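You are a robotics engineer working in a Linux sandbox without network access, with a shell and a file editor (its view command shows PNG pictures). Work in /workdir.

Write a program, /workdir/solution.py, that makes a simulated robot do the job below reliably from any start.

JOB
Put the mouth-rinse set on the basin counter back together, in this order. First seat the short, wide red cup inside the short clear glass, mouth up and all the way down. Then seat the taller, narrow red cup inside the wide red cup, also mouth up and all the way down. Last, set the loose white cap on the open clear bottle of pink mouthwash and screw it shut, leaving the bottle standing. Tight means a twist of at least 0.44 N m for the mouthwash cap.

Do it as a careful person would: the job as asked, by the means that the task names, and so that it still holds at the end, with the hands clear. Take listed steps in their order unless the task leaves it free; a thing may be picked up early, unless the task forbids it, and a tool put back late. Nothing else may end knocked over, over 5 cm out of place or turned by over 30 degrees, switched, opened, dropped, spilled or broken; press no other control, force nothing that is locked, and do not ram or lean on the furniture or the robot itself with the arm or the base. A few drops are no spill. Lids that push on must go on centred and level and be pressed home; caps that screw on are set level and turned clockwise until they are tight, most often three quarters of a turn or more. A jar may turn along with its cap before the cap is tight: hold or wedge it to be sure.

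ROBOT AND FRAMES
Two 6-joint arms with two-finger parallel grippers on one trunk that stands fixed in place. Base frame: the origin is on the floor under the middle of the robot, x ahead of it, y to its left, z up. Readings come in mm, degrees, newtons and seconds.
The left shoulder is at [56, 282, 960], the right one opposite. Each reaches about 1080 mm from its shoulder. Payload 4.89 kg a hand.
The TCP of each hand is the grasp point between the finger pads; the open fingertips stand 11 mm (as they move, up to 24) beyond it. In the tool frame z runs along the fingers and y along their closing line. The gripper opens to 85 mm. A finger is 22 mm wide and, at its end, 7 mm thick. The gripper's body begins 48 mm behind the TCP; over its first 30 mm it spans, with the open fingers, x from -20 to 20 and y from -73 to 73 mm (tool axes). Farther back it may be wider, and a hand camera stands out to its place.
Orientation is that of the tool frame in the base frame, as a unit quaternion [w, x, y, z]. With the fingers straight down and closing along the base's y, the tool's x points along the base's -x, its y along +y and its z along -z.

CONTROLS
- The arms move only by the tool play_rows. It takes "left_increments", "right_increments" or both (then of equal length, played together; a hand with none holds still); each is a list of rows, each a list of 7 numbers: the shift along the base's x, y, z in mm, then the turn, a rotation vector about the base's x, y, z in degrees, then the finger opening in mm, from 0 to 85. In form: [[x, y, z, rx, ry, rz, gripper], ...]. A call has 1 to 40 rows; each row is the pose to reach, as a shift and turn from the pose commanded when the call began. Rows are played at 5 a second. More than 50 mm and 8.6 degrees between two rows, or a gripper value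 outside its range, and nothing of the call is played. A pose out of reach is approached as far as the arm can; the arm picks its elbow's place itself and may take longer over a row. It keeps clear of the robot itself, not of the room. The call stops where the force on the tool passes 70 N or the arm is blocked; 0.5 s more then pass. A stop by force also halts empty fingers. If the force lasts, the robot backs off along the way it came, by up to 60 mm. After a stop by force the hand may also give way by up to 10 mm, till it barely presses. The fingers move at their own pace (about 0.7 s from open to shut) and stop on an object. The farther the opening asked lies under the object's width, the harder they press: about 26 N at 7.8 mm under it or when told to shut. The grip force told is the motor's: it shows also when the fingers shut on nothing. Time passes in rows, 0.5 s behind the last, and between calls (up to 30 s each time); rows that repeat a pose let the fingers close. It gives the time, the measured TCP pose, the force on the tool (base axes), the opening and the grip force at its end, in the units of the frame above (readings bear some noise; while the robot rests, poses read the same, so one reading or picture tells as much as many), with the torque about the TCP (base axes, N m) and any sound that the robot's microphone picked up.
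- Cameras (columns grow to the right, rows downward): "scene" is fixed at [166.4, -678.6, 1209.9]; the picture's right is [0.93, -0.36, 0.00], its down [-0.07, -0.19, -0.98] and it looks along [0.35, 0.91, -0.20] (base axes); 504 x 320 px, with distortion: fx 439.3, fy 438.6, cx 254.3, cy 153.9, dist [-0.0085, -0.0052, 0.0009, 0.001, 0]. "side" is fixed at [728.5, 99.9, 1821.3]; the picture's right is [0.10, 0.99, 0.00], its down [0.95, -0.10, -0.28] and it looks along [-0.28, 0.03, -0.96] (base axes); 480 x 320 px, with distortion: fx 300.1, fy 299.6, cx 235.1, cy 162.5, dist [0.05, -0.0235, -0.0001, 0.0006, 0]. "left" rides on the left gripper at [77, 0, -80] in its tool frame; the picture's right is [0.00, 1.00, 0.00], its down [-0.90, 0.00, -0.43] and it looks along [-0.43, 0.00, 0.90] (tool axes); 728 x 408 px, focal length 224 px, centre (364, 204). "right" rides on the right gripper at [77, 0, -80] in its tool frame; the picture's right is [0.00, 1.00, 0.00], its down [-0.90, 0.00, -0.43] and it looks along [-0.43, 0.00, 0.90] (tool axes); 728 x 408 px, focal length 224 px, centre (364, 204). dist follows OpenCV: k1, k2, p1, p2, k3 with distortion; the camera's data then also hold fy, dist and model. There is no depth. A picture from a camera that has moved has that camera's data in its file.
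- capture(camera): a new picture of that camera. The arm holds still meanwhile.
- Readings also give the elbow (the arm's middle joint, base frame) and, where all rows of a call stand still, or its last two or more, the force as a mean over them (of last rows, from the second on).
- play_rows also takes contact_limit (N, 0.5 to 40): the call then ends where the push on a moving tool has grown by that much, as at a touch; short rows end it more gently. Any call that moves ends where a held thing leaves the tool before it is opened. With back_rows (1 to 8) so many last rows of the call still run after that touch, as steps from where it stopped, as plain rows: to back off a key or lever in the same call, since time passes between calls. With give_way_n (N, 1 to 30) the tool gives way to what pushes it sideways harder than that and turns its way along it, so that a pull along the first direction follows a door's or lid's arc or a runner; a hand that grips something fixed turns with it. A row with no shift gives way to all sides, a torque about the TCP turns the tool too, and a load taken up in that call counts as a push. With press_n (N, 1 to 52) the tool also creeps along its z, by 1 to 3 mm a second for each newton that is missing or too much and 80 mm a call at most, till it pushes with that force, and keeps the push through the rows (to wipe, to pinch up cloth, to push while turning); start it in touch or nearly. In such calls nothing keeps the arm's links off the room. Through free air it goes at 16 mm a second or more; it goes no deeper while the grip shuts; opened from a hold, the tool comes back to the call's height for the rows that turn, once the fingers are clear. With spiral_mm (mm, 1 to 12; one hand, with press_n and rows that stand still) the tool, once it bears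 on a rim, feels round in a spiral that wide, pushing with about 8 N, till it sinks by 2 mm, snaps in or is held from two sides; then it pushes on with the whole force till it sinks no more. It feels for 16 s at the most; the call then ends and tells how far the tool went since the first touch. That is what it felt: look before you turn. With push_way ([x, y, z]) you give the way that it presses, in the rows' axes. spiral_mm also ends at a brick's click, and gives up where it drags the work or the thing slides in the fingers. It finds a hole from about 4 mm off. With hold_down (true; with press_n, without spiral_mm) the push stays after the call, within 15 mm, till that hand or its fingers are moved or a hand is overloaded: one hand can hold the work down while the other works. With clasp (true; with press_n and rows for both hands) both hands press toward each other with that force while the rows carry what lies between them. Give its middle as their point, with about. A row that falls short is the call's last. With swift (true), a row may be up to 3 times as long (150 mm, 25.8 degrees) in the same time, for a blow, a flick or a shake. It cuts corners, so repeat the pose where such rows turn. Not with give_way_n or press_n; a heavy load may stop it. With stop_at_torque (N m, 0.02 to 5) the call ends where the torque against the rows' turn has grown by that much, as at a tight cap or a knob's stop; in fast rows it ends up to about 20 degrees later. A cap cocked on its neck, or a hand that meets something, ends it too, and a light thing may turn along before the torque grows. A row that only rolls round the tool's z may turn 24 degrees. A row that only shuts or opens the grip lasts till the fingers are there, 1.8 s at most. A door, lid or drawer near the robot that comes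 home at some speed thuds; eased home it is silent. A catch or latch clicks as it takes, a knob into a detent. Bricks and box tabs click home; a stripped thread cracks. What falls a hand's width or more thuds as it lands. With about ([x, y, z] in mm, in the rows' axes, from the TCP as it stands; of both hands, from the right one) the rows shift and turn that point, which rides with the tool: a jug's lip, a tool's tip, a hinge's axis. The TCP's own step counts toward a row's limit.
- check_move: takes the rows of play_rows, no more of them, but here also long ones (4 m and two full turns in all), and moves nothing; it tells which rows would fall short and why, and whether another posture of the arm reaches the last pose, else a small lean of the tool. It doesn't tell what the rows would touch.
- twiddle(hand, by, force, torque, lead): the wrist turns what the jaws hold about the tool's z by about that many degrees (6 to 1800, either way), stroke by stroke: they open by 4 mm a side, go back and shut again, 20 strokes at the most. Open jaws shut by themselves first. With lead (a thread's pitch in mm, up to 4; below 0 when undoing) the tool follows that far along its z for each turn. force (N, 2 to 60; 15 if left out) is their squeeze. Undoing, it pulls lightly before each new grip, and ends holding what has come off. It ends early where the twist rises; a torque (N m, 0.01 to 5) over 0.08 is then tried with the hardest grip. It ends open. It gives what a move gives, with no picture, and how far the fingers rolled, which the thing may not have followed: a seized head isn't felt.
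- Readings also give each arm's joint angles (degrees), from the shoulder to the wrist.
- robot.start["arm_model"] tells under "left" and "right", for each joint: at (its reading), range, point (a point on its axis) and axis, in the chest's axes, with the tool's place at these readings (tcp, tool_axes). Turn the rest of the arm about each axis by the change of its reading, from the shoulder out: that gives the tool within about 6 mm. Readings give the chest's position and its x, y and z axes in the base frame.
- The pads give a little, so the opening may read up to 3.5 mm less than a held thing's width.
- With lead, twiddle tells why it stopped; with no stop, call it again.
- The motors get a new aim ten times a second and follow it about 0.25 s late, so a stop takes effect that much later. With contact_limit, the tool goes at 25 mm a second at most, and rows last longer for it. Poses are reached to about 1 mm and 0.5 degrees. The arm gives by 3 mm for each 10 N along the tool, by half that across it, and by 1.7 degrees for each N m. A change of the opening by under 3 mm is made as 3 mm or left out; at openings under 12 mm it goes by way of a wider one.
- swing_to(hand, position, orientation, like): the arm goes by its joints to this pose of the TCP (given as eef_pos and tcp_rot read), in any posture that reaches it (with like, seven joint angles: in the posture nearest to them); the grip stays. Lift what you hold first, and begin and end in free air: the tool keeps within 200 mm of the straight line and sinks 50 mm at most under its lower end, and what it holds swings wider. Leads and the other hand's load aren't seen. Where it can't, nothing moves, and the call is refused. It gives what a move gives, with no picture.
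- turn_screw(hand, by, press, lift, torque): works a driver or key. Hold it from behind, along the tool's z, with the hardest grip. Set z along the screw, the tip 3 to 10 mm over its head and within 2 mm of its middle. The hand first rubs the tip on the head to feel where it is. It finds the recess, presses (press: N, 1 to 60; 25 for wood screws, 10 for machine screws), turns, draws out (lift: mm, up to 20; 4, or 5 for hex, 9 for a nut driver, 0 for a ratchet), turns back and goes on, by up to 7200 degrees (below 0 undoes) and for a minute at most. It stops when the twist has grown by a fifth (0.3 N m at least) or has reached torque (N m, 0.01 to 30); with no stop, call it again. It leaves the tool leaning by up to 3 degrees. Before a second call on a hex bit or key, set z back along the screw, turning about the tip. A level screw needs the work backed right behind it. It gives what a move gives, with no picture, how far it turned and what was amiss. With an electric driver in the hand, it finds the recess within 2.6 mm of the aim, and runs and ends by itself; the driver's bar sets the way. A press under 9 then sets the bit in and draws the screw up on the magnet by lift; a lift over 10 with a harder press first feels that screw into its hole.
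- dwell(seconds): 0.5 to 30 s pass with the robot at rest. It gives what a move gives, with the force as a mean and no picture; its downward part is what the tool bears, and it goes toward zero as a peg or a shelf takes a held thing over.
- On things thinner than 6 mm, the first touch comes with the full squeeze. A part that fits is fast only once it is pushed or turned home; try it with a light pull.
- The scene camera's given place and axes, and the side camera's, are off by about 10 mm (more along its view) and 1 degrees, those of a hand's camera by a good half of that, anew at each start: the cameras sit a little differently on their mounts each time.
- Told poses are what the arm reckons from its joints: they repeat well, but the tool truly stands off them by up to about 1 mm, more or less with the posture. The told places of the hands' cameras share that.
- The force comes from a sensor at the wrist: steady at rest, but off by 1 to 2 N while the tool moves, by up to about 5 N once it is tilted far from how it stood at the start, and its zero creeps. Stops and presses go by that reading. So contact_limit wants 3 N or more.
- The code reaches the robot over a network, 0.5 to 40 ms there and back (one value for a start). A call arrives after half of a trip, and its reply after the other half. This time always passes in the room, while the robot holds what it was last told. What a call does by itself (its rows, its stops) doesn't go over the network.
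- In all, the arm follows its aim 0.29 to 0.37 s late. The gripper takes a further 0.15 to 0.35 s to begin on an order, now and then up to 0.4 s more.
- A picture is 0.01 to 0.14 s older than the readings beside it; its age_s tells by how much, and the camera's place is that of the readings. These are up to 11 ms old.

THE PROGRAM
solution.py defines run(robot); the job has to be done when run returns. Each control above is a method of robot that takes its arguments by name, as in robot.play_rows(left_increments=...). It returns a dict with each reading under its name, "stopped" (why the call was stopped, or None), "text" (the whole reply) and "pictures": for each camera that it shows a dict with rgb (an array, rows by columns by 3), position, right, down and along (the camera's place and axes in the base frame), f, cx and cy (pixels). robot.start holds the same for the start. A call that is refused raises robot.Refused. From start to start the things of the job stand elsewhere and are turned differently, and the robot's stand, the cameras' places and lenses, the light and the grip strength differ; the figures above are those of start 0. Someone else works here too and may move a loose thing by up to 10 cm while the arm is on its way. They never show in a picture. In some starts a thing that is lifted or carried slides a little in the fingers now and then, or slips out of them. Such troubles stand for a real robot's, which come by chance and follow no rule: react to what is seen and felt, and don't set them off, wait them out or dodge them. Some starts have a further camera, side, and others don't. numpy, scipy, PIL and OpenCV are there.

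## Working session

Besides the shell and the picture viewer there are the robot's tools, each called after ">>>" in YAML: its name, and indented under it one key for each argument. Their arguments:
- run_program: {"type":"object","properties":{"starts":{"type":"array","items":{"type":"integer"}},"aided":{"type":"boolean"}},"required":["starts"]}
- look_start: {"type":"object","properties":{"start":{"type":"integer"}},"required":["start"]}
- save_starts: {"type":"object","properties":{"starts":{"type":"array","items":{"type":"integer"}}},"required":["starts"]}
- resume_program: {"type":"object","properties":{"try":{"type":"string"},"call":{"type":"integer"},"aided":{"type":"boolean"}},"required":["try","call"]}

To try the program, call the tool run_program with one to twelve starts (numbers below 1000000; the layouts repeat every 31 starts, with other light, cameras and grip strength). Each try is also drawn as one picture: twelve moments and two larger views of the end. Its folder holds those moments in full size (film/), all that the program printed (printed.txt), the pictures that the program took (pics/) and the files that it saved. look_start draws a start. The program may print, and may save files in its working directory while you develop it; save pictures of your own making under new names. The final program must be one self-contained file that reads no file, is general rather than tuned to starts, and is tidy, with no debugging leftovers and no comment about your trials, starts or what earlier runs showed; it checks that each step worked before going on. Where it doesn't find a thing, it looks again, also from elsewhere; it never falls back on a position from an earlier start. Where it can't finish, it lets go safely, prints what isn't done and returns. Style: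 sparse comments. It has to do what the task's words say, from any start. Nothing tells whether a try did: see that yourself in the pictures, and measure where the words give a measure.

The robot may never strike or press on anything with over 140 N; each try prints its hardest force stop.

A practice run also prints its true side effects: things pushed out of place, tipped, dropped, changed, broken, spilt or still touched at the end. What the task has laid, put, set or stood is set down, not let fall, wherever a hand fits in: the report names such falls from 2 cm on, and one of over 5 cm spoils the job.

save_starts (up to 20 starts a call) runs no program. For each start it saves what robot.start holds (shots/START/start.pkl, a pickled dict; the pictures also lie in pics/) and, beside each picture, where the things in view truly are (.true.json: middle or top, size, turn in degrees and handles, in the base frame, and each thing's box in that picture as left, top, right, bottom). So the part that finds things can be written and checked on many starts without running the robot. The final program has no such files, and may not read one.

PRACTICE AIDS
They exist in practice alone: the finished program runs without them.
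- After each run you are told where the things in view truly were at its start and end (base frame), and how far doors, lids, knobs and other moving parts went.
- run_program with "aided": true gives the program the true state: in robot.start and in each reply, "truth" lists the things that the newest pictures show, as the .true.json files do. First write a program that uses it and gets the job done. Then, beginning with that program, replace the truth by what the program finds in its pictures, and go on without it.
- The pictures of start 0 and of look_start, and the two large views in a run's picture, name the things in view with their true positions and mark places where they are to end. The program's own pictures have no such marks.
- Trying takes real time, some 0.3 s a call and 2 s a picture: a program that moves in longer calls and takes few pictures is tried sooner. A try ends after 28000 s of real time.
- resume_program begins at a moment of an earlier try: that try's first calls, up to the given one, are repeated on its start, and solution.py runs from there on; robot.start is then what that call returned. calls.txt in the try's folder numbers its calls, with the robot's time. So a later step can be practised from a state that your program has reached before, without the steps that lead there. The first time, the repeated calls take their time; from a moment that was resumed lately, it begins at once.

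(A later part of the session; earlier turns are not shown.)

>>> run_program:
  starts: [20,21,22,23,24,25]
  aided: false

```text
start 20: the program ran to its end; ended at 332 s after 200 calls; force stops 0; side effects: none; picture: runs/032_start20/film.png
truly, at the start (base frame, mm): wide rinse cup middle [411.0, -31.0, 849.0], turned -151.0 degrees; cup glass top [509.0, -22.0, 829.0], turned 37.0 degrees; tall rinse cup middle [655.0, 4.0, 858.0], turned 3.0 degrees; rinse cup top [411.0, -31.0, 828.0], turned -151.0 degrees; mouthwash bottle middle [730.0, -123.0, 922.0], turned -90.0 degrees; face wash pump middle [783.0, 70.0, 1021.0], slid to -0.0 (shut 0.0, open 8.0); face wash pump collar middle [787.0, 69.0, 989.0], turned -18.0 degrees; faucet lever middle [740.0, 275.0, 928.0], turned to -0.0 degrees (shut 0.0, open 28.0); foam soap pump middle [773.0, -309.0, 980.0], slid to -0.0 (shut 0.0, open 7.0); short glass middle [509.0, -22.0, 857.0], turned 37.0 degrees; faucet temperature swivel middle [757.0, 275.0, 899.0], turned to -0.0 degrees (shut -45.0, open 45.0); foam soap pump collar middle [776.0, -306.0, 949.0], turned -90.0 degrees; mouthwash cap middle [350.0, 100.0, 844.0], turned -90.0 degrees; face wash bottle middle [787.0, 69.0, 905.0], turned -18.0 degrees; drain lift rod middle [798.0, 275.0, 863.0], slid to -0.0 (shut 0.0, open 22.0); foam soap dispenser middle [776.0, -306.0, 883.0], turned -90.0 degrees
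truly, at the end (base frame, mm): wide rinse cup middle [510.0, -22.0, 854.0], turned -151.0 degrees; cup glass top [509.0, -22.0, 829.0], turned 37.0 degrees; tall rinse cup middle [509.0, -22.0, 867.0], turned 34.0 degrees; rinse cup top [510.0, -22.0, 833.0], turned -151.0 degrees; mouthwash bottle middle [730.0, -123.0, 922.0], turned -90.0 degrees; towel ring top [246.0, 641.0, 1147.0], turned -90.0 degrees; mouthwash cap middle [730.0, -123.0, 1028.0], turned 31.0 degrees; short glass middle [509.0, -22.0, 857.0], turned 37.0 degrees; ribbed fingertip towel middle [249.0, 641.0, 1071.0], its own corners [[177.0, 645.0, 980.0], [318.0, 640.0, 986.0], [317.0, 653.0, 985.0], [175.0, 651.0, 984.0]], 12% lying open; foam soap pump middle [773.0, -309.0, 980.0], slid to -0.0 (shut 0.0, open 7.0); foam soap pump collar middle [776.0, -306.0, 949.0], turned -90.0 degrees; face wash pump middle [783.0, 70.0, 1021.0], slid to -0.0 (shut 0.0, open 8.0); face wash pump collar middle [787.0, 69.0, 989.0], turned -18.0 degrees
truly, parts that move: face wash pump slides from 0 (shut) to 8 (open) mm: -0 at the start, -0 to -0 on the way, -0 at the end; faucet lever turns from 0 (shut) to 28 (open) degrees: -0 at the start, -0 to -0 on the way, -0 at the end; foam soap pump slides from 0 (shut) to 7 (open) mm: -0 at the start, -0 to -0 on the way, -0 at the end; faucet temperature swivel turns from -45 (shut) to 45 (open) degrees: -0 at the start, -0 to -0 on the way, -0 at the end; drain lift rod slides from 0 (shut) to 22 (open) mm: -0 at the start, -0 to -0 on the way, -0 at the end; bathroom cleaner trigger turns from 0 (shut) to 20 (open) degrees: -0 at the start, -0 to -0 on the way, -0 at the end; paper holder arm turns from 0 (shut) to 90 (open) degrees: 0 at the start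, 0 to 0 on the way, 0 at the end; flush lever turns from 0 (shut) to 30 (open) degrees: -0 at the start, -0 to -0 on the way, -0 at the end
Looking again, since the tall cup is not where it was.
The cap is shut with 0.64 N m.

start 21: the program ran to its end; ended at 298 s after 180 calls; force stops 0; side effects: none; picture: runs/032_start21/film.png
truly, at the start (base frame, mm): wide rinse cup middle [386.0, 28.0, 849.0], turned 122.0 degrees; cup glass top [697.0, 3.0, 829.0], turned 20.0 degrees; tall rinse cup middle [420.0, -69.0, 858.0], turned -16.0 degrees; rinse cup top [386.0, 28.0, 828.0], turned 122.0 degrees; mouthwash bottle middle [780.0, -105.0, 922.0], turned -90.0 degrees; foam soap pump middle [823.0, -291.0, 980.0], slid to -0.0 (shut 0.0, open 7.0); foam soap pump collar middle [826.0, -288.0, 949.0], turned -90.0 degrees; mouthwash cap middle [400.0, 100.0, 844.0], turned -90.0 degrees; short glass middle [697.0, 3.0, 857.0], turned 20.0 degrees; face wash pump middle [833.0, 69.0, 1021.0], slid to -0.0 (shut 0.0, open 8.0); foam soap dispenser middle [826.0, -288.0, 883.0], turned -90.0 degrees
truly, at the end (base frame, mm): wide rinse cup middle [697.0, 2.0, 854.0], turned 123.0 degrees; cup glass top [697.0, 3.0, 829.0], turned 20.0 degrees; tall rinse cup middle [697.0, 3.0, 867.0], turned -16.0 degrees; rinse cup top [697.0, 2.0, 833.0], turned 123.0 degrees; mouthwash bottle middle [779.0, -104.0, 922.0], turned -90.0 degrees; towel ring top [296.0, 641.0, 1147.0], turned -90.0 degrees; sprayer head middle [418.0, 620.0, 1083.0], turned -128.0 degrees; ribbed fingertip towel middle [299.0, 641.0, 1071.0], its own corners [[227.0, 645.0, 980.0], [368.0, 640.0, 986.0], [367.0, 653.0, 985.0], [225.0, 650.0, 984.0]], 12%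 lying open; mouthwash cap middle [779.0, -104.0, 1028.0], turned 30.0 degrees; bathroom cleaner trigger middle [434.0, 641.0, 1075.0], turned to -0.0 degrees (shut 0.0, open 20.0); short glass middle [697.0, 3.0, 857.0], turned 20.0 degrees; foam soap pump middle [823.0, -291.0, 980.0], slid to -0.0 (shut 0.0, open 7.0); foam soap pump collar middle [826.0, -288.0, 949.0], turned -90.0 degrees
truly, parts that move: foam soap pump slides from 0 (shut) to 7 (open) mm: -0 at the start, -0 to -0 on the way, -0 at the end; face wash pump slides from 0 (shut) to 8 (open) mm: -0 at the start, -0 to -0 on the way, -0 at the end; bathroom cleaner trigger turns from 0 (shut) to 20 (open) degrees: -0 at the start, -0 to -0 on the way, -0 at the end; faucet lever turns from 0 (shut) to 28 (open) degrees: -0 at the start, -0 to -0 on the way, -0 at the end; faucet temperature swivel turns from -45 (shut) to 45 (open) degrees: -0 at the start, -0 to -0 on the way, -0 at the end; drain lift rod slides from 0 (shut) to 22 (open) mm: -0 at the start, -0 to -0 on the way, -0 at the end; paper holder arm turns from 0 (shut) to 90 (open) degrees: 0 at the start, 0 to 0 on the way, 0 at the end; flush lever turns from 0 (shut) to 30 (open) degrees: -0 at the start, -0 to -0 on the way, -0 at the end
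The cap is shut with 0.61 N m.

start 22: the program ran to its end; ended at 319 s after 191 calls; force stops 0; side effects: none; picture: runs/032_start22/film.png
truly, at the start (base frame, mm): wide rinse cup middle [528.0, -42.0, 849.0], turned 35.0 degrees; cup glass top [615.0, -37.0, 829.0], turned 92.0 degrees; tall rinse cup middle [397.0, 41.0, 858.0], turned -81.0 degrees; rinse cup top [528.0, -42.0, 828.0], turned 35.0 degrees; mouthwash bottle middle [780.0, -106.0, 922.0], turned -90.0 degrees; mouthwash cap middle [400.0, 100.0, 844.0], turned -90.0 degrees; faucet lever middle [790.0, 275.0, 928.0], turned to -0.0 degrees (shut 0.0, open 28.0); face wash pump middle [833.0, 70.0, 1021.0], slid to -0.0 (shut 0.0, open 8.0); face wash pump collar middle [837.0, 69.0, 989.0], turned -18.0 degrees; sprayer head middle [417.0, 621.0, 1083.0], turned -128.0 degrees; faucet temperature swivel middle [807.0, 275.0, 899.0], turned to -0.0 degrees (shut -45.0, open 45.0); hand soap pump middle [706.0, 566.0, 1024.0], slid to -0.0 (shut 0.0, open 14.0); foam soap pump middle [823.0, -292.0, 980.0], slid to -0.0 (shut 0.0, open 7.0); bathroom cleaner trigger middle [434.0, 641.0, 1075.0], turned to -0.0 degrees (shut 0.0, open 20.0); short glass middle [615.0, -37.0, 857.0], turned 92.0 degrees; hand soap pump collar middle [712.0, 572.0, 984.0], turned -30.0 degrees
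truly, at the end (base frame, mm): wide rinse cup middle [615.0, -36.0, 854.0], turned 40.0 degrees; cup glass top [615.0, -37.0, 829.0], turned 92.0 degrees; tall rinse cup middle [614.0, -37.0, 867.0], turned -81.0 degrees; rinse cup top [615.0, -36.0, 833.0], turned 40.0 degrees; mouthwash bottle middle [784.0, -105.0, 922.0], turned -92.0 degrees; towel ring top [296.0, 641.0, 1147.0], turned -90.0 degrees; sprayer head middle [417.0, 621.0, 1083.0], turned -128.0 degrees; ribbed fingertip towel middle [299.0, 641.0, 1071.0], its own corners [[227.0, 645.0, 980.0], [368.0, 640.0, 986.0], [367.0, 653.0, 985.0], [225.0, 651.0, 984.0]], 12% lying open; short glass middle [615.0, -37.0, 857.0], turned 92.0 degrees; bathroom cleaner trigger middle [434.0, 641.0, 1075.0], turned to -0.0 degrees (shut 0.0, open 20.0); mouthwash cap middle [784.0, -105.0, 1028.0], turned 30.0 degrees; foam soap pump middle [823.0, -292.0, 980.0], slid to -0.0 (shut 0.0, open 7.0); foam soap pump collar middle [826.0, -289.0, 949.0], turned -90.0 degrees
truly, parts that move: faucet lever turns from 0 (shut) to 28 (open) degrees: -0 at the start, -0 to -0 on the way, -0 at the end; face wash pump slides from 0 (shut) to 8 (open) mm: -0 at the start, -0 to -0 on the way, -0 at the end; faucet temperature swivel turns from -45 (shut) to 45 (open) degrees: -0 at the start, -0 to -0 on the way, -0 at the end; hand soap pump slides from 0 (shut) to 14 (open) mm: -0 at the start, -0 to -0 on the way, -0 at the end; foam soap pump slides from 0 (shut) to 7 (open) mm: -0 at the start, -0 to -0 on the way, -0 at the end; bathroom cleaner trigger turns from 0 (shut) to 20 (open) degrees: -0 at the start, -0 to -0 on the way, -0 at the end; drain lift rod slides from 0 (shut) to 22 (open) mm: -0 at the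 start, -0 to -0 on the way, -0 at the end; lotion pump slides from 0 (shut) to 8 (open) mm: -0 at the start, -0 to -0 on the way, -0 at the end
Looking again, since the wide cup is not where it was.
The cap is shut with 0.62 N m.

start 23: the program ran to its end; ended at 317 s after 198 calls; force stops 0; side effects: none; picture: runs/032_start23/film.png
truly, at the start (base frame, mm): wide rinse cup middle [519.0, 81.0, 849.0], turned 84.0 degrees; cup glass top [629.0, 45.0, 829.0], turned 45.0 degrees; tall rinse cup middle [453.0, -19.0, 858.0], turned -22.0 degrees; rinse cup top [519.0, 81.0, 828.0], turned 84.0 degrees; mouthwash bottle middle [732.0, -20.0, 922.0], turned -90.0 degrees; foam soap pump middle [775.0, -206.0, 980.0], slid to -0.0 (shut 0.0, open 7.0); foam soap pump collar middle [778.0, -203.0, 949.0], turned -90.0 degrees; sprayer head middle [418.0, 670.0, 1083.0], turned -128.0 degrees; mouthwash cap middle [400.0, 150.0, 844.0], turned -90.0 degrees; foam soap dispenser middle [778.0, -203.0, 883.0], turned -90.0 degrees; bathroom cleaner trigger middle [434.0, 691.0, 1075.0], turned to -0.0 degrees (shut 0.0, open 20.0); short glass middle [629.0, 45.0, 857.0], turned 45.0 degrees; faucet lever middle [790.0, 325.0, 928.0], turned to -0.0 degrees (shut 0.0, open 28.0); face wash pump middle [833.0, 119.0, 1021.0], slid to -0.0 (shut 0.0, open 8.0)
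truly, at the end (base frame, mm): wide rinse cup middle [628.0, 44.0, 854.0], turned 83.0 degrees; cup glass top [629.0, 45.0, 829.0], turned 45.0 degrees; tall rinse cup middle [630.0, 45.0, 867.0], turned -23.0 degrees; rinse cup top [628.0, 44.0, 833.0], turned 83.0 degrees; mouthwash bottle middle [732.0, -19.0, 922.0], turned -91.0 degrees; towel ring top [296.0, 691.0, 1147.0], turned -90.0 degrees; mouthwash cap middle [732.0, -19.0, 1028.0], turned 37.0 degrees; sprayer head middle [418.0, 670.0, 1083.0], turned -128.0 degrees; ribbed fingertip towel middle [299.0, 691.0, 1071.0], its own corners [[227.0, 695.0, 980.0], [368.0, 690.0, 986.0], [367.0, 703.0, 985.0], [225.0, 700.0, 984.0]], 12% lying open; foam soap pump middle [775.0, -206.0, 980.0], slid to -0.0 (shut 0.0, open 7.0); foam soap pump collar middle [778.0, -203.0, 949.0], turned -90.0 degrees; short glass middle [629.0, 45.0, 857.0], turned 45.0 degrees; bathroom cleaner trigger middle [434.0, 691.0, 1075.0], turned to -0.0 degrees (shut 0.0, open 20.0); foam soap dispenser middle [778.0, -203.0, 883.0], turned -90.0 degrees
truly, parts that move: foam soap pump slides from 0 (shut) to 7 (open) mm: -0 at the start, -0 to -0 on the way, -0 at the end; bathroom cleaner trigger turns from 0 (shut) to 20 (open) degrees: -0 at the start, -0 to -0 on the way, -0 at the end; faucet lever turns from 0 (shut) to 28 (open) degrees: -0 at the start, -0 to -0 on the way, -0 at the end; face wash pump slides from 0 (shut) to 8 (open) mm: -0 at the start, -0 to -0 on the way, -0 at the end; faucet temperature swivel turns from -45 (shut) to 45 (open) degrees: -0 at the start, -0 to -0 on the way, -0 at the end; drain lift rod slides from 0 (shut) to 22 (open) mm: -0 at the start, -0 to -0 on the way, -0 at the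 end; lotion pump slides from 0 (shut) to 8 (open) mm: -0 at the start, -0 to -0 on the way, -0 at the end; hand soap pump slides from 0 (shut) to 14 (open) mm: -0 at the start, -0 to -0 on the way, -0 at the end
Looking again, since the wide cup is not where it was.
The cap is shut with 0.63 N m.

start 24: the program ran to its end; ended at 267 s after 164 calls; force stops 0; side effects: none; picture: runs/032_start24/film.png
truly, at the start (base frame, mm): wide rinse cup middle [323.0, 77.0, 849.0], turned -167.0 degrees; cup glass top [466.0, -6.0, 829.0], turned 151.0 degrees; tall rinse cup middle [592.0, 6.0, 858.0], turned 18.0 degrees; rinse cup top [323.0, 77.0, 828.0], turned -167.0 degrees; mouthwash bottle middle [730.0, 28.0, 922.0], turned -90.0 degrees; face wash pump middle [783.0, 120.0, 1021.0], slid to -0.0 (shut 0.0, open 8.0); face wash pump collar middle [787.0, 119.0, 989.0], turned -18.0 degrees; faucet lever middle [740.0, 325.0, 928.0], turned to -0.0 degrees (shut 0.0, open 28.0); mouthwash cap middle [350.0, 150.0, 844.0], turned -90.0 degrees; faucet temperature swivel middle [757.0, 325.0, 899.0], turned to -0.0 degrees (shut -45.0, open 45.0); short glass middle [466.0, -6.0, 857.0], turned 151.0 degrees; face wash bottle middle [787.0, 119.0, 905.0], turned -18.0 degrees
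truly, at the end (base frame, mm): wide rinse cup middle [465.0, -6.0, 854.0], turned -166.0 degrees; cup glass top [466.0, -6.0, 829.0], turned 151.0 degrees; tall rinse cup middle [466.0, -6.0, 867.0], turned 19.0 degrees; rinse cup top [465.0, -6.0, 833.0], turned -166.0 degrees; mouthwash bottle middle [732.0, 30.0, 922.0], turned -89.0 degrees; towel ring top [246.0, 691.0, 1147.0], turned -90.0 degrees; short glass middle [466.0, -6.0, 857.0], turned 151.0 degrees; sprayer head middle [367.0, 671.0, 1083.0], turned -128.0 degrees; mouthwash cap middle [732.0, 30.0, 1028.0], turned 43.0 degrees; foam soap pump middle [773.0, -158.0, 980.0], slid to -0.0 (shut 0.0, open 7.0); ribbed fingertip towel middle [249.0, 691.0, 1071.0], its own corners [[177.0, 695.0, 980.0], [318.0, 690.0, 986.0], [317.0, 703.0, 985.0], [175.0, 701.0, 984.0]], 12% lying open; bathroom cleaner trigger middle [384.0, 691.0, 1075.0], turned to -0.0 degrees (shut 0.0, open 20.0); foam soap pump collar middle [776.0, -155.0, 949.0], turned -90.0 degrees; foam soap dispenser middle [776.0, -155.0, 883.0], turned -90.0 degrees; face wash pump middle [783.0, 120.0, 1021.0], slid to -0.0 (shut 0.0, open 8.0)
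truly, parts that move: face wash pump slides from 0 (shut) to 8 (open) mm: -0 at the start, -0 to -0 on the way, -0 at the end; faucet lever turns from 0 (shut) to 28 (open) degrees: -0 at the start, -0 to -0 on the way, -0 at the end; faucet temperature swivel turns from -45 (shut) to 45 (open) degrees: -0 at the start, -0 to -0 on the way, -0 at the end; bathroom cleaner trigger turns from 0 (shut) to 20 (open) degrees: -0 at the start, -0 to -0 on the way, -0 at the end; foam soap pump slides from 0 (shut) to 7 (open) mm: -0 at the start, -0 to -0 on the way, -0 at the end; drain lift rod slides from 0 (shut) to 22 (open) mm: -0 at the start, -0 to -0 on the way, -0 at the end; lotion pump slides from 0 (shut) to 8 (open) mm: -0 at the start, -0 to -0 on the way, -0 at the end; hand soap pump slides from 0 (shut) to 14 (open) mm: -0 at the start, -0 to -0 on the way, -0 at the end
The cap is shut with 0.60 N m.

start 25: the program ran to its end; ended at 288 s after 178 calls; force stops 0; side effects: none; picture: runs/032_start25/film.png
truly, at the start (base frame, mm): wide rinse cup middle [301.0, -9.0, 849.0], turned -87.0 degrees; cup glass top [668.0, 2.0, 829.0], turned -113.0 degrees; tall rinse cup middle [510.0, 22.0, 858.0], turned 160.0 degrees; rinse cup top [301.0, -9.0, 828.0], turned -87.0 degrees; mouthwash bottle middle [730.0, -118.0, 922.0], turned -90.0 degrees; foam soap pump middle [773.0, -304.0, 980.0], slid to -0.0 (shut 0.0, open 7.0); foam soap pump collar middle [776.0, -301.0, 949.0], turned -90.0 degrees; faucet lever middle [740.0, 275.0, 928.0], turned to -0.0 degrees (shut 0.0, open 28.0); face wash pump middle [783.0, 69.0, 1021.0], slid to -0.0 (shut 0.0, open 8.0); faucet temperature swivel middle [757.0, 275.0, 899.0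], turned to -0.0 degrees (shut -45.0, open 45.0); face wash pump collar middle [787.0, 69.0, 989.0], turned -18.0 degrees; hand soap pump middle [656.0, 566.0, 1024.0], slid to -0.0 (shut 0.0, open 14.0); mouthwash cap middle [350.0, 100.0, 844.0], turned -90.0 degrees; foam soap dispenser middle [776.0, -301.0, 883.0], turned -90.0 degrees; lotion pump middle [766.0, 502.0, 1014.0], slid to -0.0 (shut 0.0, open 8.0); short glass middle [668.0, 2.0, 857.0], turned -113.0 degrees
truly, at the end (base frame, mm): wide rinse cup middle [668.0, 2.0, 854.0], turned -87.0 degrees; cup glass top [668.0, 2.0, 829.0], turned -113.0 degrees; tall rinse cup middle [668.0, 2.0, 867.0], turned 159.0 degrees; rinse cup top [668.0, 2.0, 833.0], turned -87.0 degrees; mouthwash bottle middle [729.0, -118.0, 922.0], turned -91.0 degrees; towel ring top [246.0, 641.0, 1147.0], turned -90.0 degrees; sprayer head middle [368.0, 620.0, 1083.0], turned -128.0 degrees; mouthwash cap middle [729.0, -118.0, 1028.0], turned 30.0 degrees; ribbed fingertip towel middle [249.0, 641.0, 1071.0], its own corners [[177.0, 645.0, 980.0], [318.0, 640.0, 986.0], [317.0, 653.0, 985.0], [175.0, 650.0, 984.0]], 12% lying open; bathroom cleaner trigger middle [384.0, 641.0, 1075.0], turned to -0.0 degrees (shut 0.0, open 20.0); short glass middle [668.0, 2.0, 857.0], turned -113.0 degrees; foam soap pump middle [773.0, -304.0, 980.0], slid to -0.0 (shut 0.0, open 7.0); foam soap pump collar middle [776.0, -301.0, 949.0], turned -90.0 degrees; face wash pump middle [783.0, 69.0, 1021.0], slid to -0.0 (shut 0.0, open 8.0); face wash pump collar middle [787.0, 69.0, 989.0], turned -18.0 degrees
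truly, parts that move: foam soap pump slides from 0 (shut) to 7 (open) mm: -0 at the start, -0 to -0 on the way, -0 at the end; faucet lever turns from 0 (shut) to 28 (open) degrees: -0 at the start, -0 to -0 on the way, -0 at the end; face wash pump slides from 0 (shut) to 8 (open) mm: -0 at the start, -0 to -0 on the way, -0 at the end; faucet temperature swivel turns from -45 (shut) to 45 (open) degrees: -0 at the start, -0 to -0 on the way, -0 at the end; hand soap pump slides from 0 (shut) to 14 (open) mm: -0 at the start, -0 to -0 on the way, -0 at the end; lotion pump slides from 0 (shut) to 8 (open) mm: -0 at the start, -0 to -0 on the way, -0 at the end; bathroom cleaner trigger turns from 0 (shut) to 20 (open) degrees: -0 at the start, -0 to -0 on the way, -0 at the end; drain lift rod slides from 0 (shut) to 22 (open) mm: -0 at the start, -0 to -0 on the way, -0 at the end
The cap is shut with 0.64 N m.
```

View /workdir/runs/032_start22/film.png

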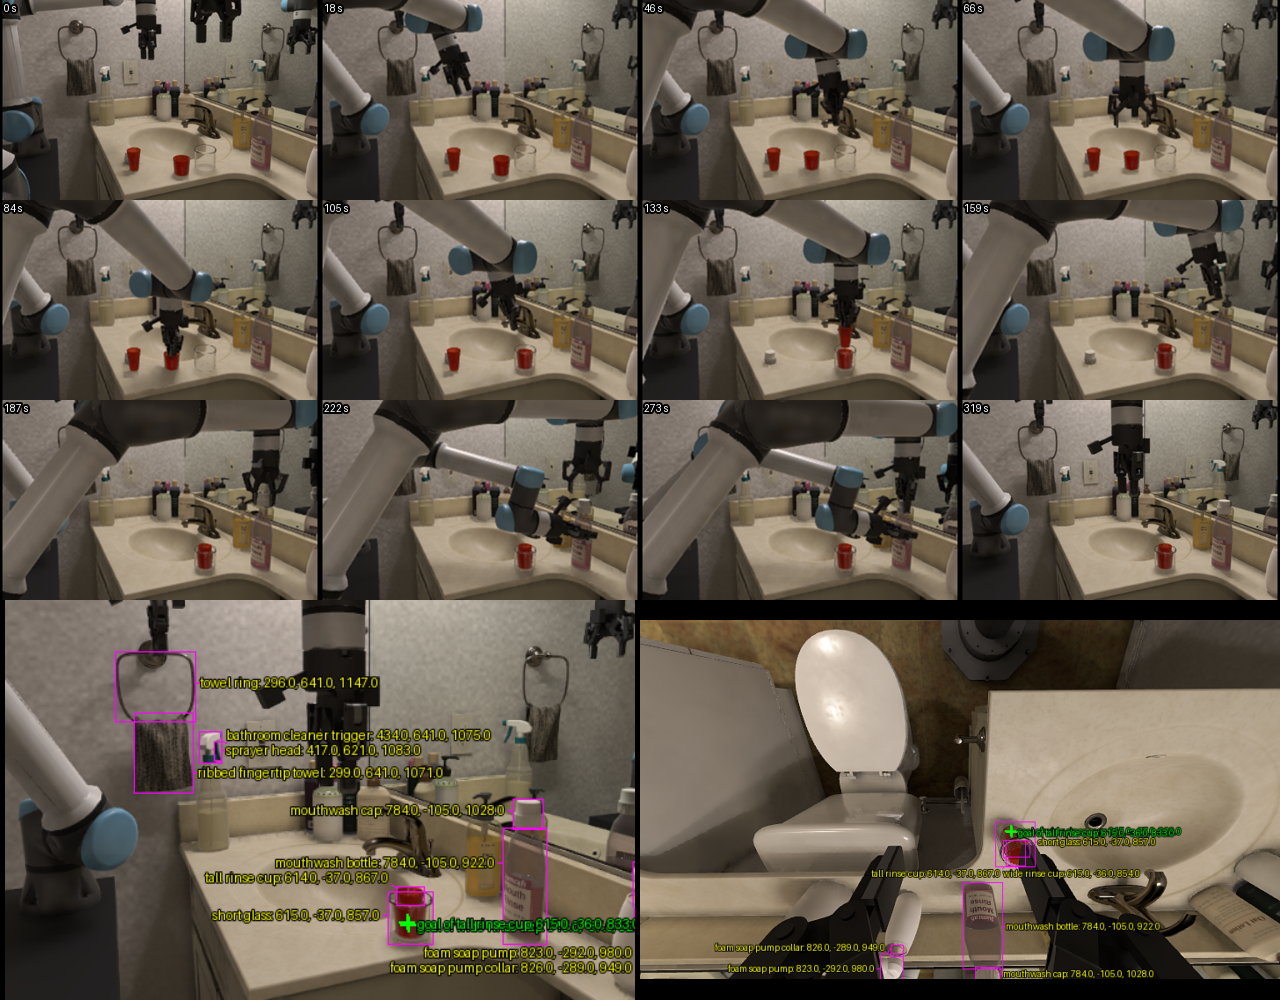

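>>> run_program:
  starts: [26,27,28,29,30]
  aided: false

```text
start 26: the program ran to its end; ended at 274 s after 163 calls; force stops 0; side effects: none; picture: runs/033_start26/film.png
truly, at the start (base frame, mm): wide rinse cup middle [491.0, 25.0, 849.0], turned 103.0 degrees; cup glass top [629.0, -5.0, 829.0], turned -76.0 degrees; tall rinse cup middle [350.0, 11.0, 858.0], turned -86.0 degrees; rinse cup top [491.0, 25.0, 828.0], turned 103.0 degrees; mouthwash bottle middle [780.0, -26.0, 922.0], turned -90.0 degrees; mouthwash cap middle [400.0, 100.0, 844.0], turned -90.0 degrees; foam soap pump middle [823.0, -212.0, 980.0], slid to -0.0 (shut 0.0, open 7.0); faucet lever middle [790.0, 275.0, 928.0], turned to -0.0 degrees (shut 0.0, open 28.0); face wash pump middle [833.0, 69.0, 1021.0], slid to -0.0 (shut 0.0, open 8.0); foam soap pump collar middle [826.0, -209.0, 949.0], turned -90.0 degrees; face wash pump collar middle [837.0, 69.0, 989.0], turned -18.0 degrees; faucet temperature swivel middle [807.0, 275.0, 899.0], turned to -0.0 degrees (shut -45.0, open 45.0); short glass middle [629.0, -5.0, 857.0], turned -76.0 degrees; sprayer head middle [418.0, 620.0, 1083.0], turned -128.0 degrees; hand soap pump middle [706.0, 566.0, 1024.0], slid to -0.0 (shut 0.0, open 14.0); lotion pump middle [816.0, 502.0, 1014.0], slid to -0.0 (shut 0.0, open 8.0)
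truly, at the end (base frame, mm): wide rinse cup middle [628.0, -6.0, 854.0], turned 104.0 degrees; cup glass top [629.0, -5.0, 829.0], turned -76.0 degrees; tall rinse cup middle [629.0, -5.0, 867.0], turned -87.0 degrees; rinse cup top [628.0, -6.0, 833.0], turned 104.0 degrees; mouthwash bottle middle [782.0, -27.0, 922.0], turned -90.0 degrees; towel ring top [296.0, 641.0, 1147.0], turned -90.0 degrees; sprayer head middle [418.0, 620.0, 1083.0], turned -128.0 degrees; ribbed fingertip towel middle [299.0, 641.0, 1071.0], its own corners [[227.0, 645.0, 980.0], [368.0, 640.0, 986.0], [367.0, 653.0, 985.0], [225.0, 650.0, 984.0]], 12% lying open; bathroom cleaner trigger middle [434.0, 641.0, 1075.0], turned to -0.0 degrees (shut 0.0, open 20.0); short glass middle [629.0, -5.0, 857.0], turned -76.0 degrees; mouthwash cap middle [782.0, -27.0, 1028.0], turned 36.0 degrees; foam soap pump middle [823.0, -212.0, 980.0], slid to -0.0 (shut 0.0, open 7.0); foam soap pump collar middle [826.0, -209.0, 949.0], turned -90.0 degrees; red reset button middle [568.0, 690.0, 1082.0], slid to -0.0 (shut 0.0, open 3.0)
truly, parts that move: foam soap pump slides from 0 (shut) to 7 (open) mm: -0 at the start, -0 to -0 on the way, -0 at the end; faucet lever turns from 0 (shut) to 28 (open) degrees: -0 at the start, -0 to -0 on the way, -0 at the end; face wash pump slides from 0 (shut) to 8 (open) mm: -0 at the start, -0 to -0 on the way, -0 at the end; faucet temperature swivel turns from -45 (shut) to 45 (open) degrees: -0 at the start, -0 to -0 on the way, -0 at the end; hand soap pump slides from 0 (shut) to 14 (open) mm: -0 at the start, -0 to -0 on the way, -0 at the end; lotion pump slides from 0 (shut) to 8 (open) mm: -0 at the start, -0 to -0 on the way, -0 at the end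; bathroom cleaner trigger turns from 0 (shut) to 20 (open) degrees: -0 at the start, -0 to -0 on the way, -0 at the end; red reset button slides from 0 (shut) to 3 (open) mm: -0 at the start, -0 to -0 on the way, -0 at the end
The cap is shut with 0.61 N m.

start 27: the program ran to its end; ended at 273 s after 163 calls; force stops 0; side effects: none; picture: runs/033_start27/film.png
truly, at the start (base frame, mm): wide rinse cup middle [393.0, 15.0, 849.0], turned -171.0 degrees; cup glass top [601.0, -46.0, 829.0], turned 164.0 degrees; tall rinse cup middle [500.0, 2.0, 858.0], turned 124.0 degrees; rinse cup top [393.0, 15.0, 828.0], turned -171.0 degrees; mouthwash bottle middle [744.0, -70.0, 922.0], turned -90.0 degrees; foam soap pump middle [787.0, -256.0, 980.0], slid to -0.0 (shut 0.0, open 7.0); foam soap pump collar middle [790.0, -253.0, 949.0], turned -90.0 degrees; short glass middle [601.0, -46.0, 857.0], turned 164.0 degrees; mouthwash cap middle [400.0, 100.0, 844.0], turned -90.0 degrees; face wash pump middle [833.0, 70.0, 1021.0], slid to -0.0 (shut 0.0, open 8.0); faucet lever middle [790.0, 275.0, 928.0], turned to -0.0 degrees (shut 0.0, open 28.0); face wash pump collar middle [837.0, 69.0, 989.0], turned -18.0 degrees; foam soap dispenser middle [790.0, -253.0, 883.0], turned -90.0 degrees; faucet temperature swivel middle [807.0, 275.0, 899.0], turned to -0.0 degrees (shut -45.0, open 45.0); sprayer head middle [417.0, 621.0, 1083.0], turned -128.0 degrees; hand soap pump middle [706.0, 566.0, 1024.0], slid to -0.0 (shut 0.0, open 14.0)
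truly, at the end (base frame, mm): wide rinse cup middle [601.0, -45.0, 854.0], turned -169.0 degrees; cup glass top [601.0, -46.0, 829.0], turned 164.0 degrees; tall rinse cup middle [600.0, -46.0, 867.0], turned 123.0 degrees; rinse cup top [601.0, -45.0, 833.0], turned -169.0 degrees; mouthwash bottle middle [746.0, -73.0, 922.0], turned -90.0 degrees; towel ring top [296.0, 641.0, 1147.0], turned -90.0 degrees; sprayer head middle [417.0, 621.0, 1083.0], turned -128.0 degrees; ribbed fingertip towel middle [299.0, 641.0, 1071.0], its own corners [[227.0, 645.0, 980.0], [368.0, 640.0, 986.0], [367.0, 653.0, 985.0], [225.0, 651.0, 984.0]], 12% lying open; mouthwash cap middle [746.0, -73.0, 1028.0], turned 33.0 degrees; short glass middle [601.0, -46.0, 857.0], turned 164.0 degrees; bathroom cleaner trigger middle [434.0, 641.0, 1075.0], turned to -0.0 degrees (shut 0.0, open 20.0); foam soap pump middle [787.0, -256.0, 980.0], slid to -0.0 (shut 0.0, open 7.0); foam soap pump collar middle [790.0, -253.0, 949.0], turned -90.0 degrees; foam soap dispenser middle [790.0, -253.0, 883.0], turned -90.0 degrees
truly, parts that move: foam soap pump slides from 0 (shut) to 7 (open) mm: -0 at the start, -0 to -0 on the way, -0 at the end; face wash pump slides from 0 (shut) to 8 (open) mm: -0 at the start, -0 to -0 on the way, -0 at the end; faucet lever turns from 0 (shut) to 28 (open) degrees: -0 at the start, -0 to -0 on the way, -0 at the end; faucet temperature swivel turns from -45 (shut) to 45 (open) degrees: -0 at the start, -0 to -0 on the way, -0 at the end; hand soap pump slides from 0 (shut) to 14 (open) mm: -0 at the start, -0 to -0 on the way, -0 at the end; bathroom cleaner trigger turns from 0 (shut) to 20 (open) degrees: -0 at the start, -0 to -0 on the way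, -0 at the end; drain lift rod slides from 0 (shut) to 22 (open) mm: -0 at the start, -0 to -0 on the way, -0 at the end; lotion pump slides from 0 (shut) to 8 (open) mm: -0 at the start, -0 to -0 on the way, -0 at the end
The cap is shut with 0.63 N m.

start 28: the program ran to its end; ended at 392 s after 238 calls; force stops 0; side effects: mouthwash/cap tipped; picture: runs/033_start28/film.png
truly, at the start (base frame, mm): wide rinse cup middle [358.0, -6.0, 849.0], turned 120.0 degrees; cup glass top [577.0, 43.0, 829.0], turned -163.0 degrees; tall rinse cup middle [667.0, 5.0, 858.0], turned 109.0 degrees; rinse cup top [358.0, -6.0, 828.0], turned 120.0 degrees; mouthwash bottle middle [730.0, 4.0, 922.0], turned -90.0 degrees; face wash pump middle [783.0, 120.0, 1021.0], slid to -0.0 (shut 0.0, open 8.0); foam soap pump middle [773.0, -182.0, 980.0], slid to -0.0 (shut 0.0, open 7.0); faucet lever middle [740.0, 325.0, 928.0], turned to -0.0 degrees (shut 0.0, open 28.0); face wash pump collar middle [787.0, 119.0, 989.0], turned -18.0 degrees; foam soap pump collar middle [776.0, -179.0, 949.0], turned -90.0 degrees; sprayer head middle [367.0, 671.0, 1083.0], turned -128.0 degrees; mouthwash cap middle [350.0, 150.0, 844.0], turned -90.0 degrees; short glass middle [577.0, 43.0, 857.0], turned -163.0 degrees; hand soap pump middle [656.0, 616.0, 1024.0], slid to -0.0 (shut 0.0, open 14.0); faucet temperature swivel middle [757.0, 325.0, 899.0], turned to -0.0 degrees (shut -45.0, open 45.0)
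truly, at the end (base frame, mm): wide rinse cup middle [578.0, 42.0, 854.0], turned 120.0 degrees; cup glass top [577.0, 43.0, 829.0], turned -163.0 degrees; tall rinse cup middle [580.0, 42.0, 867.0], turned 64.0 degrees; rinse cup top [578.0, 42.0, 833.0], turned 120.0 degrees; mouthwash bottle middle [730.0, 4.0, 922.0], turned -90.0 degrees; towel ring top [246.0, 691.0, 1147.0], turned -90.0 degrees; sprayer head middle [367.0, 671.0, 1083.0], turned -128.0 degrees; short glass middle [577.0, 43.0, 857.0], turned -163.0 degrees; foam soap pump middle [773.0, -182.0, 980.0], slid to -0.0 (shut 0.0, open 7.0); ribbed fingertip towel middle [249.0, 691.0, 1071.0], its own corners [[177.0, 695.0, 980.0], [318.0, 690.0, 986.0], [317.0, 703.0, 985.0], [175.0, 701.0, 984.0]], 12% lying open; bathroom cleaner trigger middle [384.0, 691.0, 1075.0], turned to -0.0 degrees (shut 0.0, open 20.0); foam soap pump collar middle [776.0, -179.0, 949.0], turned -90.0 degrees; foam soap dispenser middle [776.0, -179.0, 883.0], turned -90.0 degrees; face wash pump middle [783.0, 120.0, 1021.0], slid to -0.0 (shut 0.0, open 8.0)
truly, parts that move: face wash pump slides from 0 (shut) to 8 (open) mm: -0 at the start, -0 to -0 on the way, -0 at the end; foam soap pump slides from 0 (shut) to 7 (open) mm: -0 at the start, -0 to -0 on the way, -0 at the end; faucet lever turns from 0 (shut) to 28 (open) degrees: -0 at the start, -0 to -0 on the way, -0 at the end; hand soap pump slides from 0 (shut) to 14 (open) mm: -0 at the start, -0 to -0 on the way, -0 at the end; faucet temperature swivel turns from -45 (shut) to 45 (open) degrees: -0 at the start, -0 to -0 on the way, -0 at the end; bathroom cleaner trigger turns from 0 (shut) to 20 (open) degrees: -0 at the start, -0 to -0 on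 the way, -0 at the end; paper holder arm turns from 0 (shut) to 90 (open) degrees: 0 at the start, 0 to 0 on the way, 0 at the end; drain lift rod slides from 0 (shut) to 22 (open) mm: -0 at the start, -0 to -0 on the way, -0 at the end
Looking again, since the cap does not sit right.
Stopped, since the cap is lost. Not done: shut the bottle, check the cups.

start 29: the program ran to its end; ended at 272 s after 164 calls; force stops 0; side effects: none; picture: runs/033_start29/film.png
truly, at the start (base frame, mm): wide rinse cup middle [411.0, -13.0, 849.0], turned -136.0 degrees; cup glass top [638.0, -8.0, 829.0], turned 100.0 degrees; tall rinse cup middle [537.0, 10.0, 858.0], turned 83.0 degrees; rinse cup top [411.0, -13.0, 828.0], turned -136.0 degrees; mouthwash bottle middle [780.0, -99.0, 922.0], turned -90.0 degrees; mouthwash cap middle [400.0, 100.0, 844.0], turned -90.0 degrees; faucet lever middle [790.0, 275.0, 928.0], turned to -0.0 degrees (shut 0.0, open 28.0); foam soap pump middle [823.0, -285.0, 980.0], slid to -0.0 (shut 0.0, open 7.0); face wash pump middle [833.0, 70.0, 1021.0], slid to -0.0 (shut 0.0, open 8.0); sprayer head middle [417.0, 621.0, 1083.0], turned -128.0 degrees; foam soap pump collar middle [826.0, -282.0, 949.0], turned -90.0 degrees; faucet temperature swivel middle [807.0, 275.0, 899.0], turned to -0.0 degrees (shut -45.0, open 45.0); face wash pump collar middle [837.0, 69.0, 989.0], turned -18.0 degrees; hand soap pump middle [706.0, 566.0, 1024.0], slid to -0.0 (shut 0.0, open 14.0); short glass middle [638.0, -8.0, 857.0], turned 100.0 degrees; bathroom cleaner trigger middle [434.0, 641.0, 1075.0], turned to -0.0 degrees (shut 0.0, open 20.0)
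truly, at the end (base frame, mm): wide rinse cup middle [639.0, -8.0, 854.0], turned -135.0 degrees; cup glass top [638.0, -8.0, 829.0], turned 100.0 degrees; tall rinse cup middle [638.0, -9.0, 867.0], turned 84.0 degrees; rinse cup top [639.0, -8.0, 833.0], turned -135.0 degrees; mouthwash bottle middle [777.0, -96.0, 922.0], turned -90.0 degrees; towel ring top [296.0, 641.0, 1147.0], turned -90.0 degrees; sprayer head middle [417.0, 621.0, 1083.0], turned -128.0 degrees; ribbed fingertip towel middle [299.0, 641.0, 1071.0], its own corners [[227.0, 645.0, 980.0], [368.0, 640.0, 986.0], [367.0, 653.0, 985.0], [225.0, 651.0, 984.0]], 12% lying open; mouthwash cap middle [777.0, -96.0, 1028.0], turned 31.0 degrees; bathroom cleaner trigger middle [434.0, 641.0, 1075.0], turned to -0.0 degrees (shut 0.0, open 20.0); short glass middle [638.0, -8.0, 857.0], turned 100.0 degrees; foam soap pump middle [823.0, -285.0, 980.0], slid to -0.0 (shut 0.0, open 7.0); foam soap pump collar middle [826.0, -282.0, 949.0], turned -90.0 degrees
truly, parts that move: faucet lever turns from 0 (shut) to 28 (open) degrees: -0 at the start, -0 to -0 on the way, -0 at the end; foam soap pump slides from 0 (shut) to 7 (open) mm: -0 at the start, -0 to -0 on the way, -0 at the end; face wash pump slides from 0 (shut) to 8 (open) mm: -0 at the start, -0 to -0 on the way, -0 at the end; faucet temperature swivel turns from -45 (shut) to 45 (open) degrees: -0 at the start, -0 to -0 on the way, -0 at the end; hand soap pump slides from 0 (shut) to 14 (open) mm: -0 at the start, -0 to -0 on the way, -0 at the end; bathroom cleaner trigger turns from 0 (shut) to 20 (open) degrees: -0 at the start, -0 to -0 on the way, -0 at the end; drain lift rod slides from 0 (shut) to 22 (open) mm: -0 at the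 start, -0 to -0 on the way, -0 at the end; lotion pump slides from 0 (shut) to 8 (open) mm: -0 at the start, -0 to -0 on the way, -0 at the end
The cap is shut with 0.62 N m.

start 30: the program ran to its end; ended at 267 s after 164 calls; force stops 0; side effects: none; picture: runs/033_start30/film.png
truly, at the start (base frame, mm): wide rinse cup middle [327.0, -44.0, 849.0], turned 157.0 degrees; cup glass top [573.0, -68.0, 829.0], turned 73.0 degrees; tall rinse cup middle [469.0, -79.0, 858.0], turned 62.0 degrees; rinse cup top [327.0, -44.0, 828.0], turned 157.0 degrees; mouthwash bottle middle [730.0, -145.0, 922.0], turned -90.0 degrees; foam soap pump middle [773.0, -331.0, 980.0], slid to -0.0 (shut 0.0, open 7.0); mouthwash cap middle [350.0, 50.0, 844.0], turned -90.0 degrees; foam soap pump collar middle [776.0, -328.0, 949.0], turned -90.0 degrees; face wash pump middle [783.0, 20.0, 1021.0], slid to -0.0 (shut 0.0, open 8.0); faucet lever middle [740.0, 225.0, 928.0], turned to -0.0 degrees (shut 0.0, open 28.0); face wash pump collar middle [787.0, 19.0, 989.0], turned -18.0 degrees; short glass middle [573.0, -68.0, 857.0], turned 73.0 degrees; faucet temperature swivel middle [757.0, 225.0, 899.0], turned to -0.0 degrees (shut -45.0, open 45.0); foam soap dispenser middle [776.0, -328.0, 883.0], turned -90.0 degrees; sprayer head middle [367.0, 571.0, 1083.0], turned -128.0 degrees
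truly, at the end (base frame, mm): wide rinse cup middle [574.0, -68.0, 854.0], turned 157.0 degrees; cup glass top [573.0, -68.0, 829.0], turned 73.0 degrees; tall rinse cup middle [573.0, -68.0, 867.0], turned 62.0 degrees; rinse cup top [574.0, -68.0, 833.0], turned 157.0 degrees; mouthwash bottle middle [730.0, -144.0, 922.0], turned -90.0 degrees; sprayer head middle [367.0, 571.0, 1083.0], turned -128.0 degrees; ribbed fingertip towel middle [249.0, 591.0, 1071.0], its own corners [[177.0, 595.0, 980.0], [318.0, 590.0, 986.0], [317.0, 603.0, 985.0], [175.0, 601.0, 984.0]], 12% lying open; mouthwash cap middle [730.0, -144.0, 1028.0], turned 29.0 degrees; bathroom cleaner trigger middle [384.0, 591.0, 1075.0], turned to -0.0 degrees (shut 0.0, open 20.0); short glass middle [573.0, -68.0, 857.0], turned 73.0 degrees; face wash pump middle [783.0, 20.0, 1021.0], slid to -0.0 (shut 0.0, open 8.0); foam soap pump middle [773.0, -331.0, 980.0], slid to -0.0 (shut 0.0, open 7.0); face wash pump collar middle [787.0, 19.0, 989.0], turned -18.0 degrees; foam soap pump collar middle [776.0, -328.0, 949.0], turned -90.0 degrees
truly, parts that move: foam soap pump slides from 0 (shut) to 7 (open) mm: -0 at the start, -0 to -0 on the way, -0 at the end; face wash pump slides from 0 (shut) to 8 (open) mm: -0 at the start, -0 to -0 on the way, -0 at the end; faucet lever turns from 0 (shut) to 28 (open) degrees: -0 at the start, -0 to -0 on the way, -0 at the end; faucet temperature swivel turns from -45 (shut) to 45 (open) degrees: -0 at the start, -0 to -0 on the way, -0 at the end; bathroom cleaner trigger turns from 0 (shut) to 20 (open) degrees: -0 at the start, -0 to -0 on the way, -0 at the end; hand soap pump slides from 0 (shut) to 14 (open) mm: -0 at the start, -0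 to -0 on the way, -0 at the end; lotion pump slides from 0 (shut) to 8 (open) mm: -0 at the start, -0 to -0 on the way, -0 at the end; flush lever turns from 0 (shut) to 30 (open) degrees: -0 at the start, -0 to -0 on the way, -0 at the end
The cap is shut with 0.61 N m.
```

View /workdir/runs/033_start28/film.png

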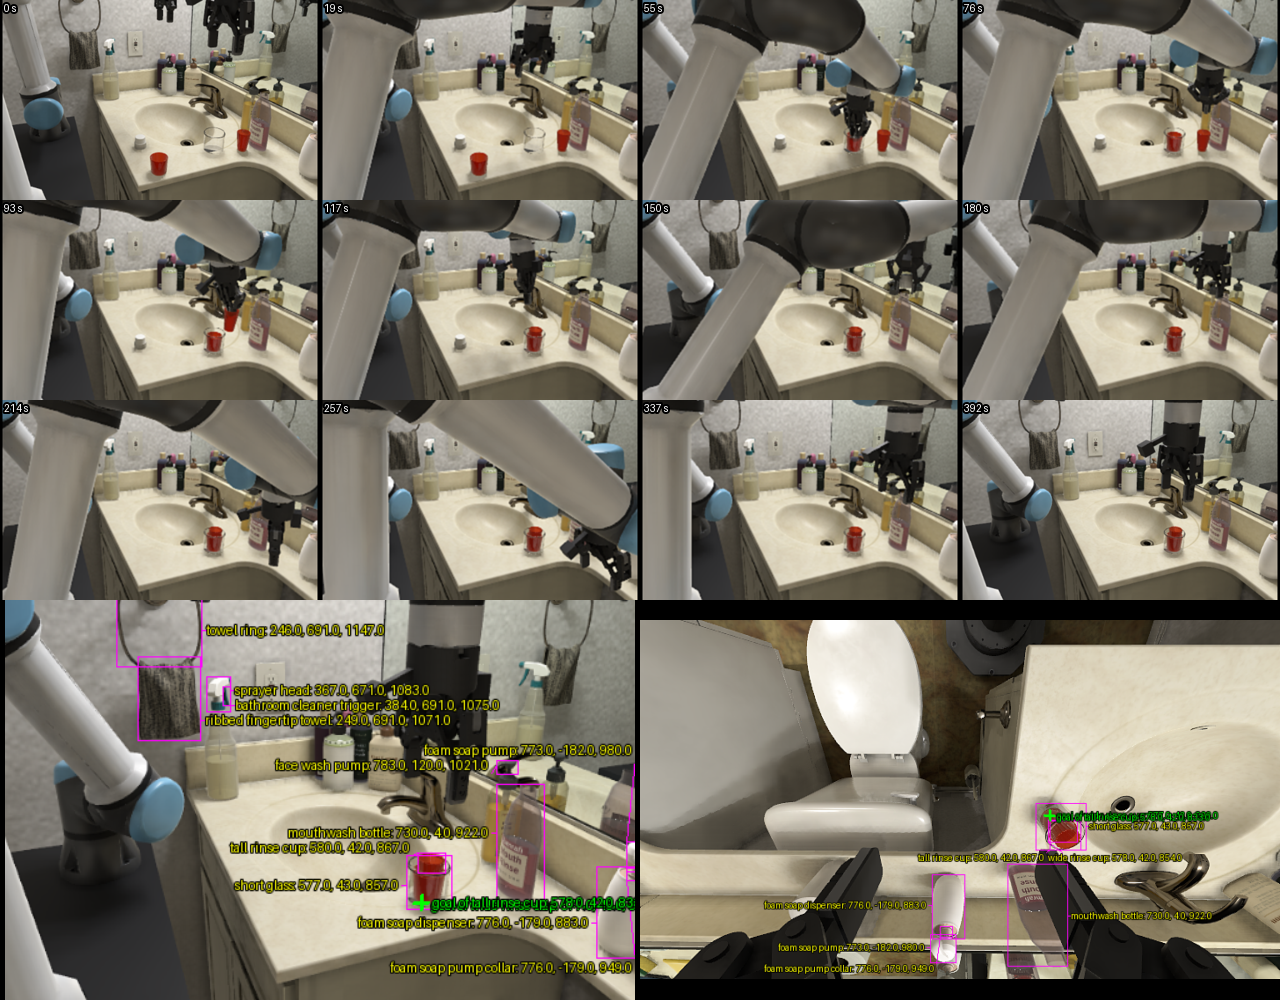

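```bash
cd /workdir/runs/033_start28 && ls . pics film | head -150 && sed -n 75,150p calls.txt | cut -c1-260
```

```text
.:
calls.txt
film
film.png
pics
printed.txt
solution.py

film:
00_0s.png
01_19s.png
02_55s.png
03_76s.png
04_93s.png
05_117s.png
06_150s.png
07_180s.png
08_214s.png
09_257s.png
10_337s.png
11_392s.png

pics:
000_left.json
000_left.png
000_right.json
000_right.png
000_scene.json
000_scene.png
000_side.json
000_side.png
003_right.json
003_right.png
006_right.json
006_right.png
008_right.json
008_right.png
010_right.json
010_right.png
013_right.json
013_right.png
015_right.json
015_right.png
018_right.json
018_right.png
020_right.json
020_right.png
023_right.json
023_right.png
025_right.json
025_right.png
030_right.json
030_right.png
035_right.json
035_right.png
036_right.json
036_right.png
046_right.json
046_right.png
048_right.json
048_right.png
052_right.json
052_right.png
057_right.json
057_right.png
059_right.json
059_right.png
065_right.json
065_right.png
072_right.json
072_right.png
073_right.json
073_right.png
082_right.json
082_right.png
084_right.json
084_right.png
088_right.json
088_right.png
091_right.json
091_right.png
093_right.json
093_right.png
096_right.json
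096_right.png
098_right.json
098_right.png
103_right.json
103_right.png
105_right.json
105_right.png
110_right.json
110_right.png
115_right.json
115_right.png
118_right.json
118_right.png
125_right.json
125_right.png
127_right.json
127_right.png
129_right.json
129_right.png
132_right.json
132_right.png
134_right.json
134_right.png
136_right.json
136_right.png
141_right.json
141_right.png
145_right.json
145_right.png
151_right.json
151_right.png
156_right.json
156_right.png
160_right.json
160_right.png
164_right.json
164_right.png
170_right.json
170_right.png
174_right.json
174_right.png
176_right.json
176_right.png
178_right.json
178_right.png
180_right.json
180_right.png
182_right.json
182_right.png
185_right.json
185_right.png
187_right.json
187_right.png
189_right.json
189_right.png
193_right.json
193_right.png
196_right.json
196_right.png
200_right.json
200_right.png
205_right.json
205_right.png
208_right.json
208_right.png
210_right.json
75 120.7 s capture
76 122.8 s play_rows
77 122.8 s capture
78 125.0 s play_rows
79 125.0 s capture
80 127.3 s play_rows
81 127.3 s capture
82 129.0 s play_rows
83 131.6 s play_rows
84 132.8 s play_rows
85 132.8 s capture
86 134.6 s play_rows
87 134.6 s capture
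88 136.0 s play_rows
89 138.6 s play_rows
90 140.7 s play_rows
91 140.7 s capture
92 142.4 s play_rows
93 143.5 s play_rows
94 145.9 s play_rows
95 148.0 s play_rows
96 148.0 s capture
97 150.0 s play_rows
98 150.0 s capture
99 151.3 s play_rows
100 155.1 s play_rows
101 156.9 s play_rows
102 158.6 s play_rows
103 161.4 s play_rows
104 161.4 s capture
105 163.7 s play_rows
106 163.7 s capture
107 166.2 s play_rows
108 166.2 s capture
109 170.3 s play_rows
110 170.3 s capture
111 172.6 s play_rows
112 172.6 s capture
113 175.1 s play_rows
114 175.1 s capture
115 176.8 s play_rows
116 179.1 s play_rows
117 180.5 s play_rows
118 180.5 s capture
119 181.6 s play_rows
120 183.8 s play_rows
121 185.2 s play_rows
122 185.2 s capture
123 186.3 s play_rows
124 187.8 s play_rows
125 190.6 s play_rows
126 192.0 s play_rows
127 192.0 s capture
128 197.0 s play_rows
129 199.5 s play_rows
130 200.7 s play_rows
131 200.7 s capture
132 203.2 s play_rows
133 204.4 s play_rows
134 205.7 s play_rows
135 205.7 s capture
136 206.7 s play_rows
137 208.5 s play_rows
138 209.9 s play_rows
139 209.9 s capture
140 211.0 s play_rows
141 213.8 s play_rows
142 215.1 s play_rows
143 216.3 s play_rows
144 216.3 s capture
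145 224.3 s play_rows
146 225.9 s play_rows
147 226.0 s capture
148 228.2 s play_rows
149 228.2 s capture
150 230.7 s play_rows
```

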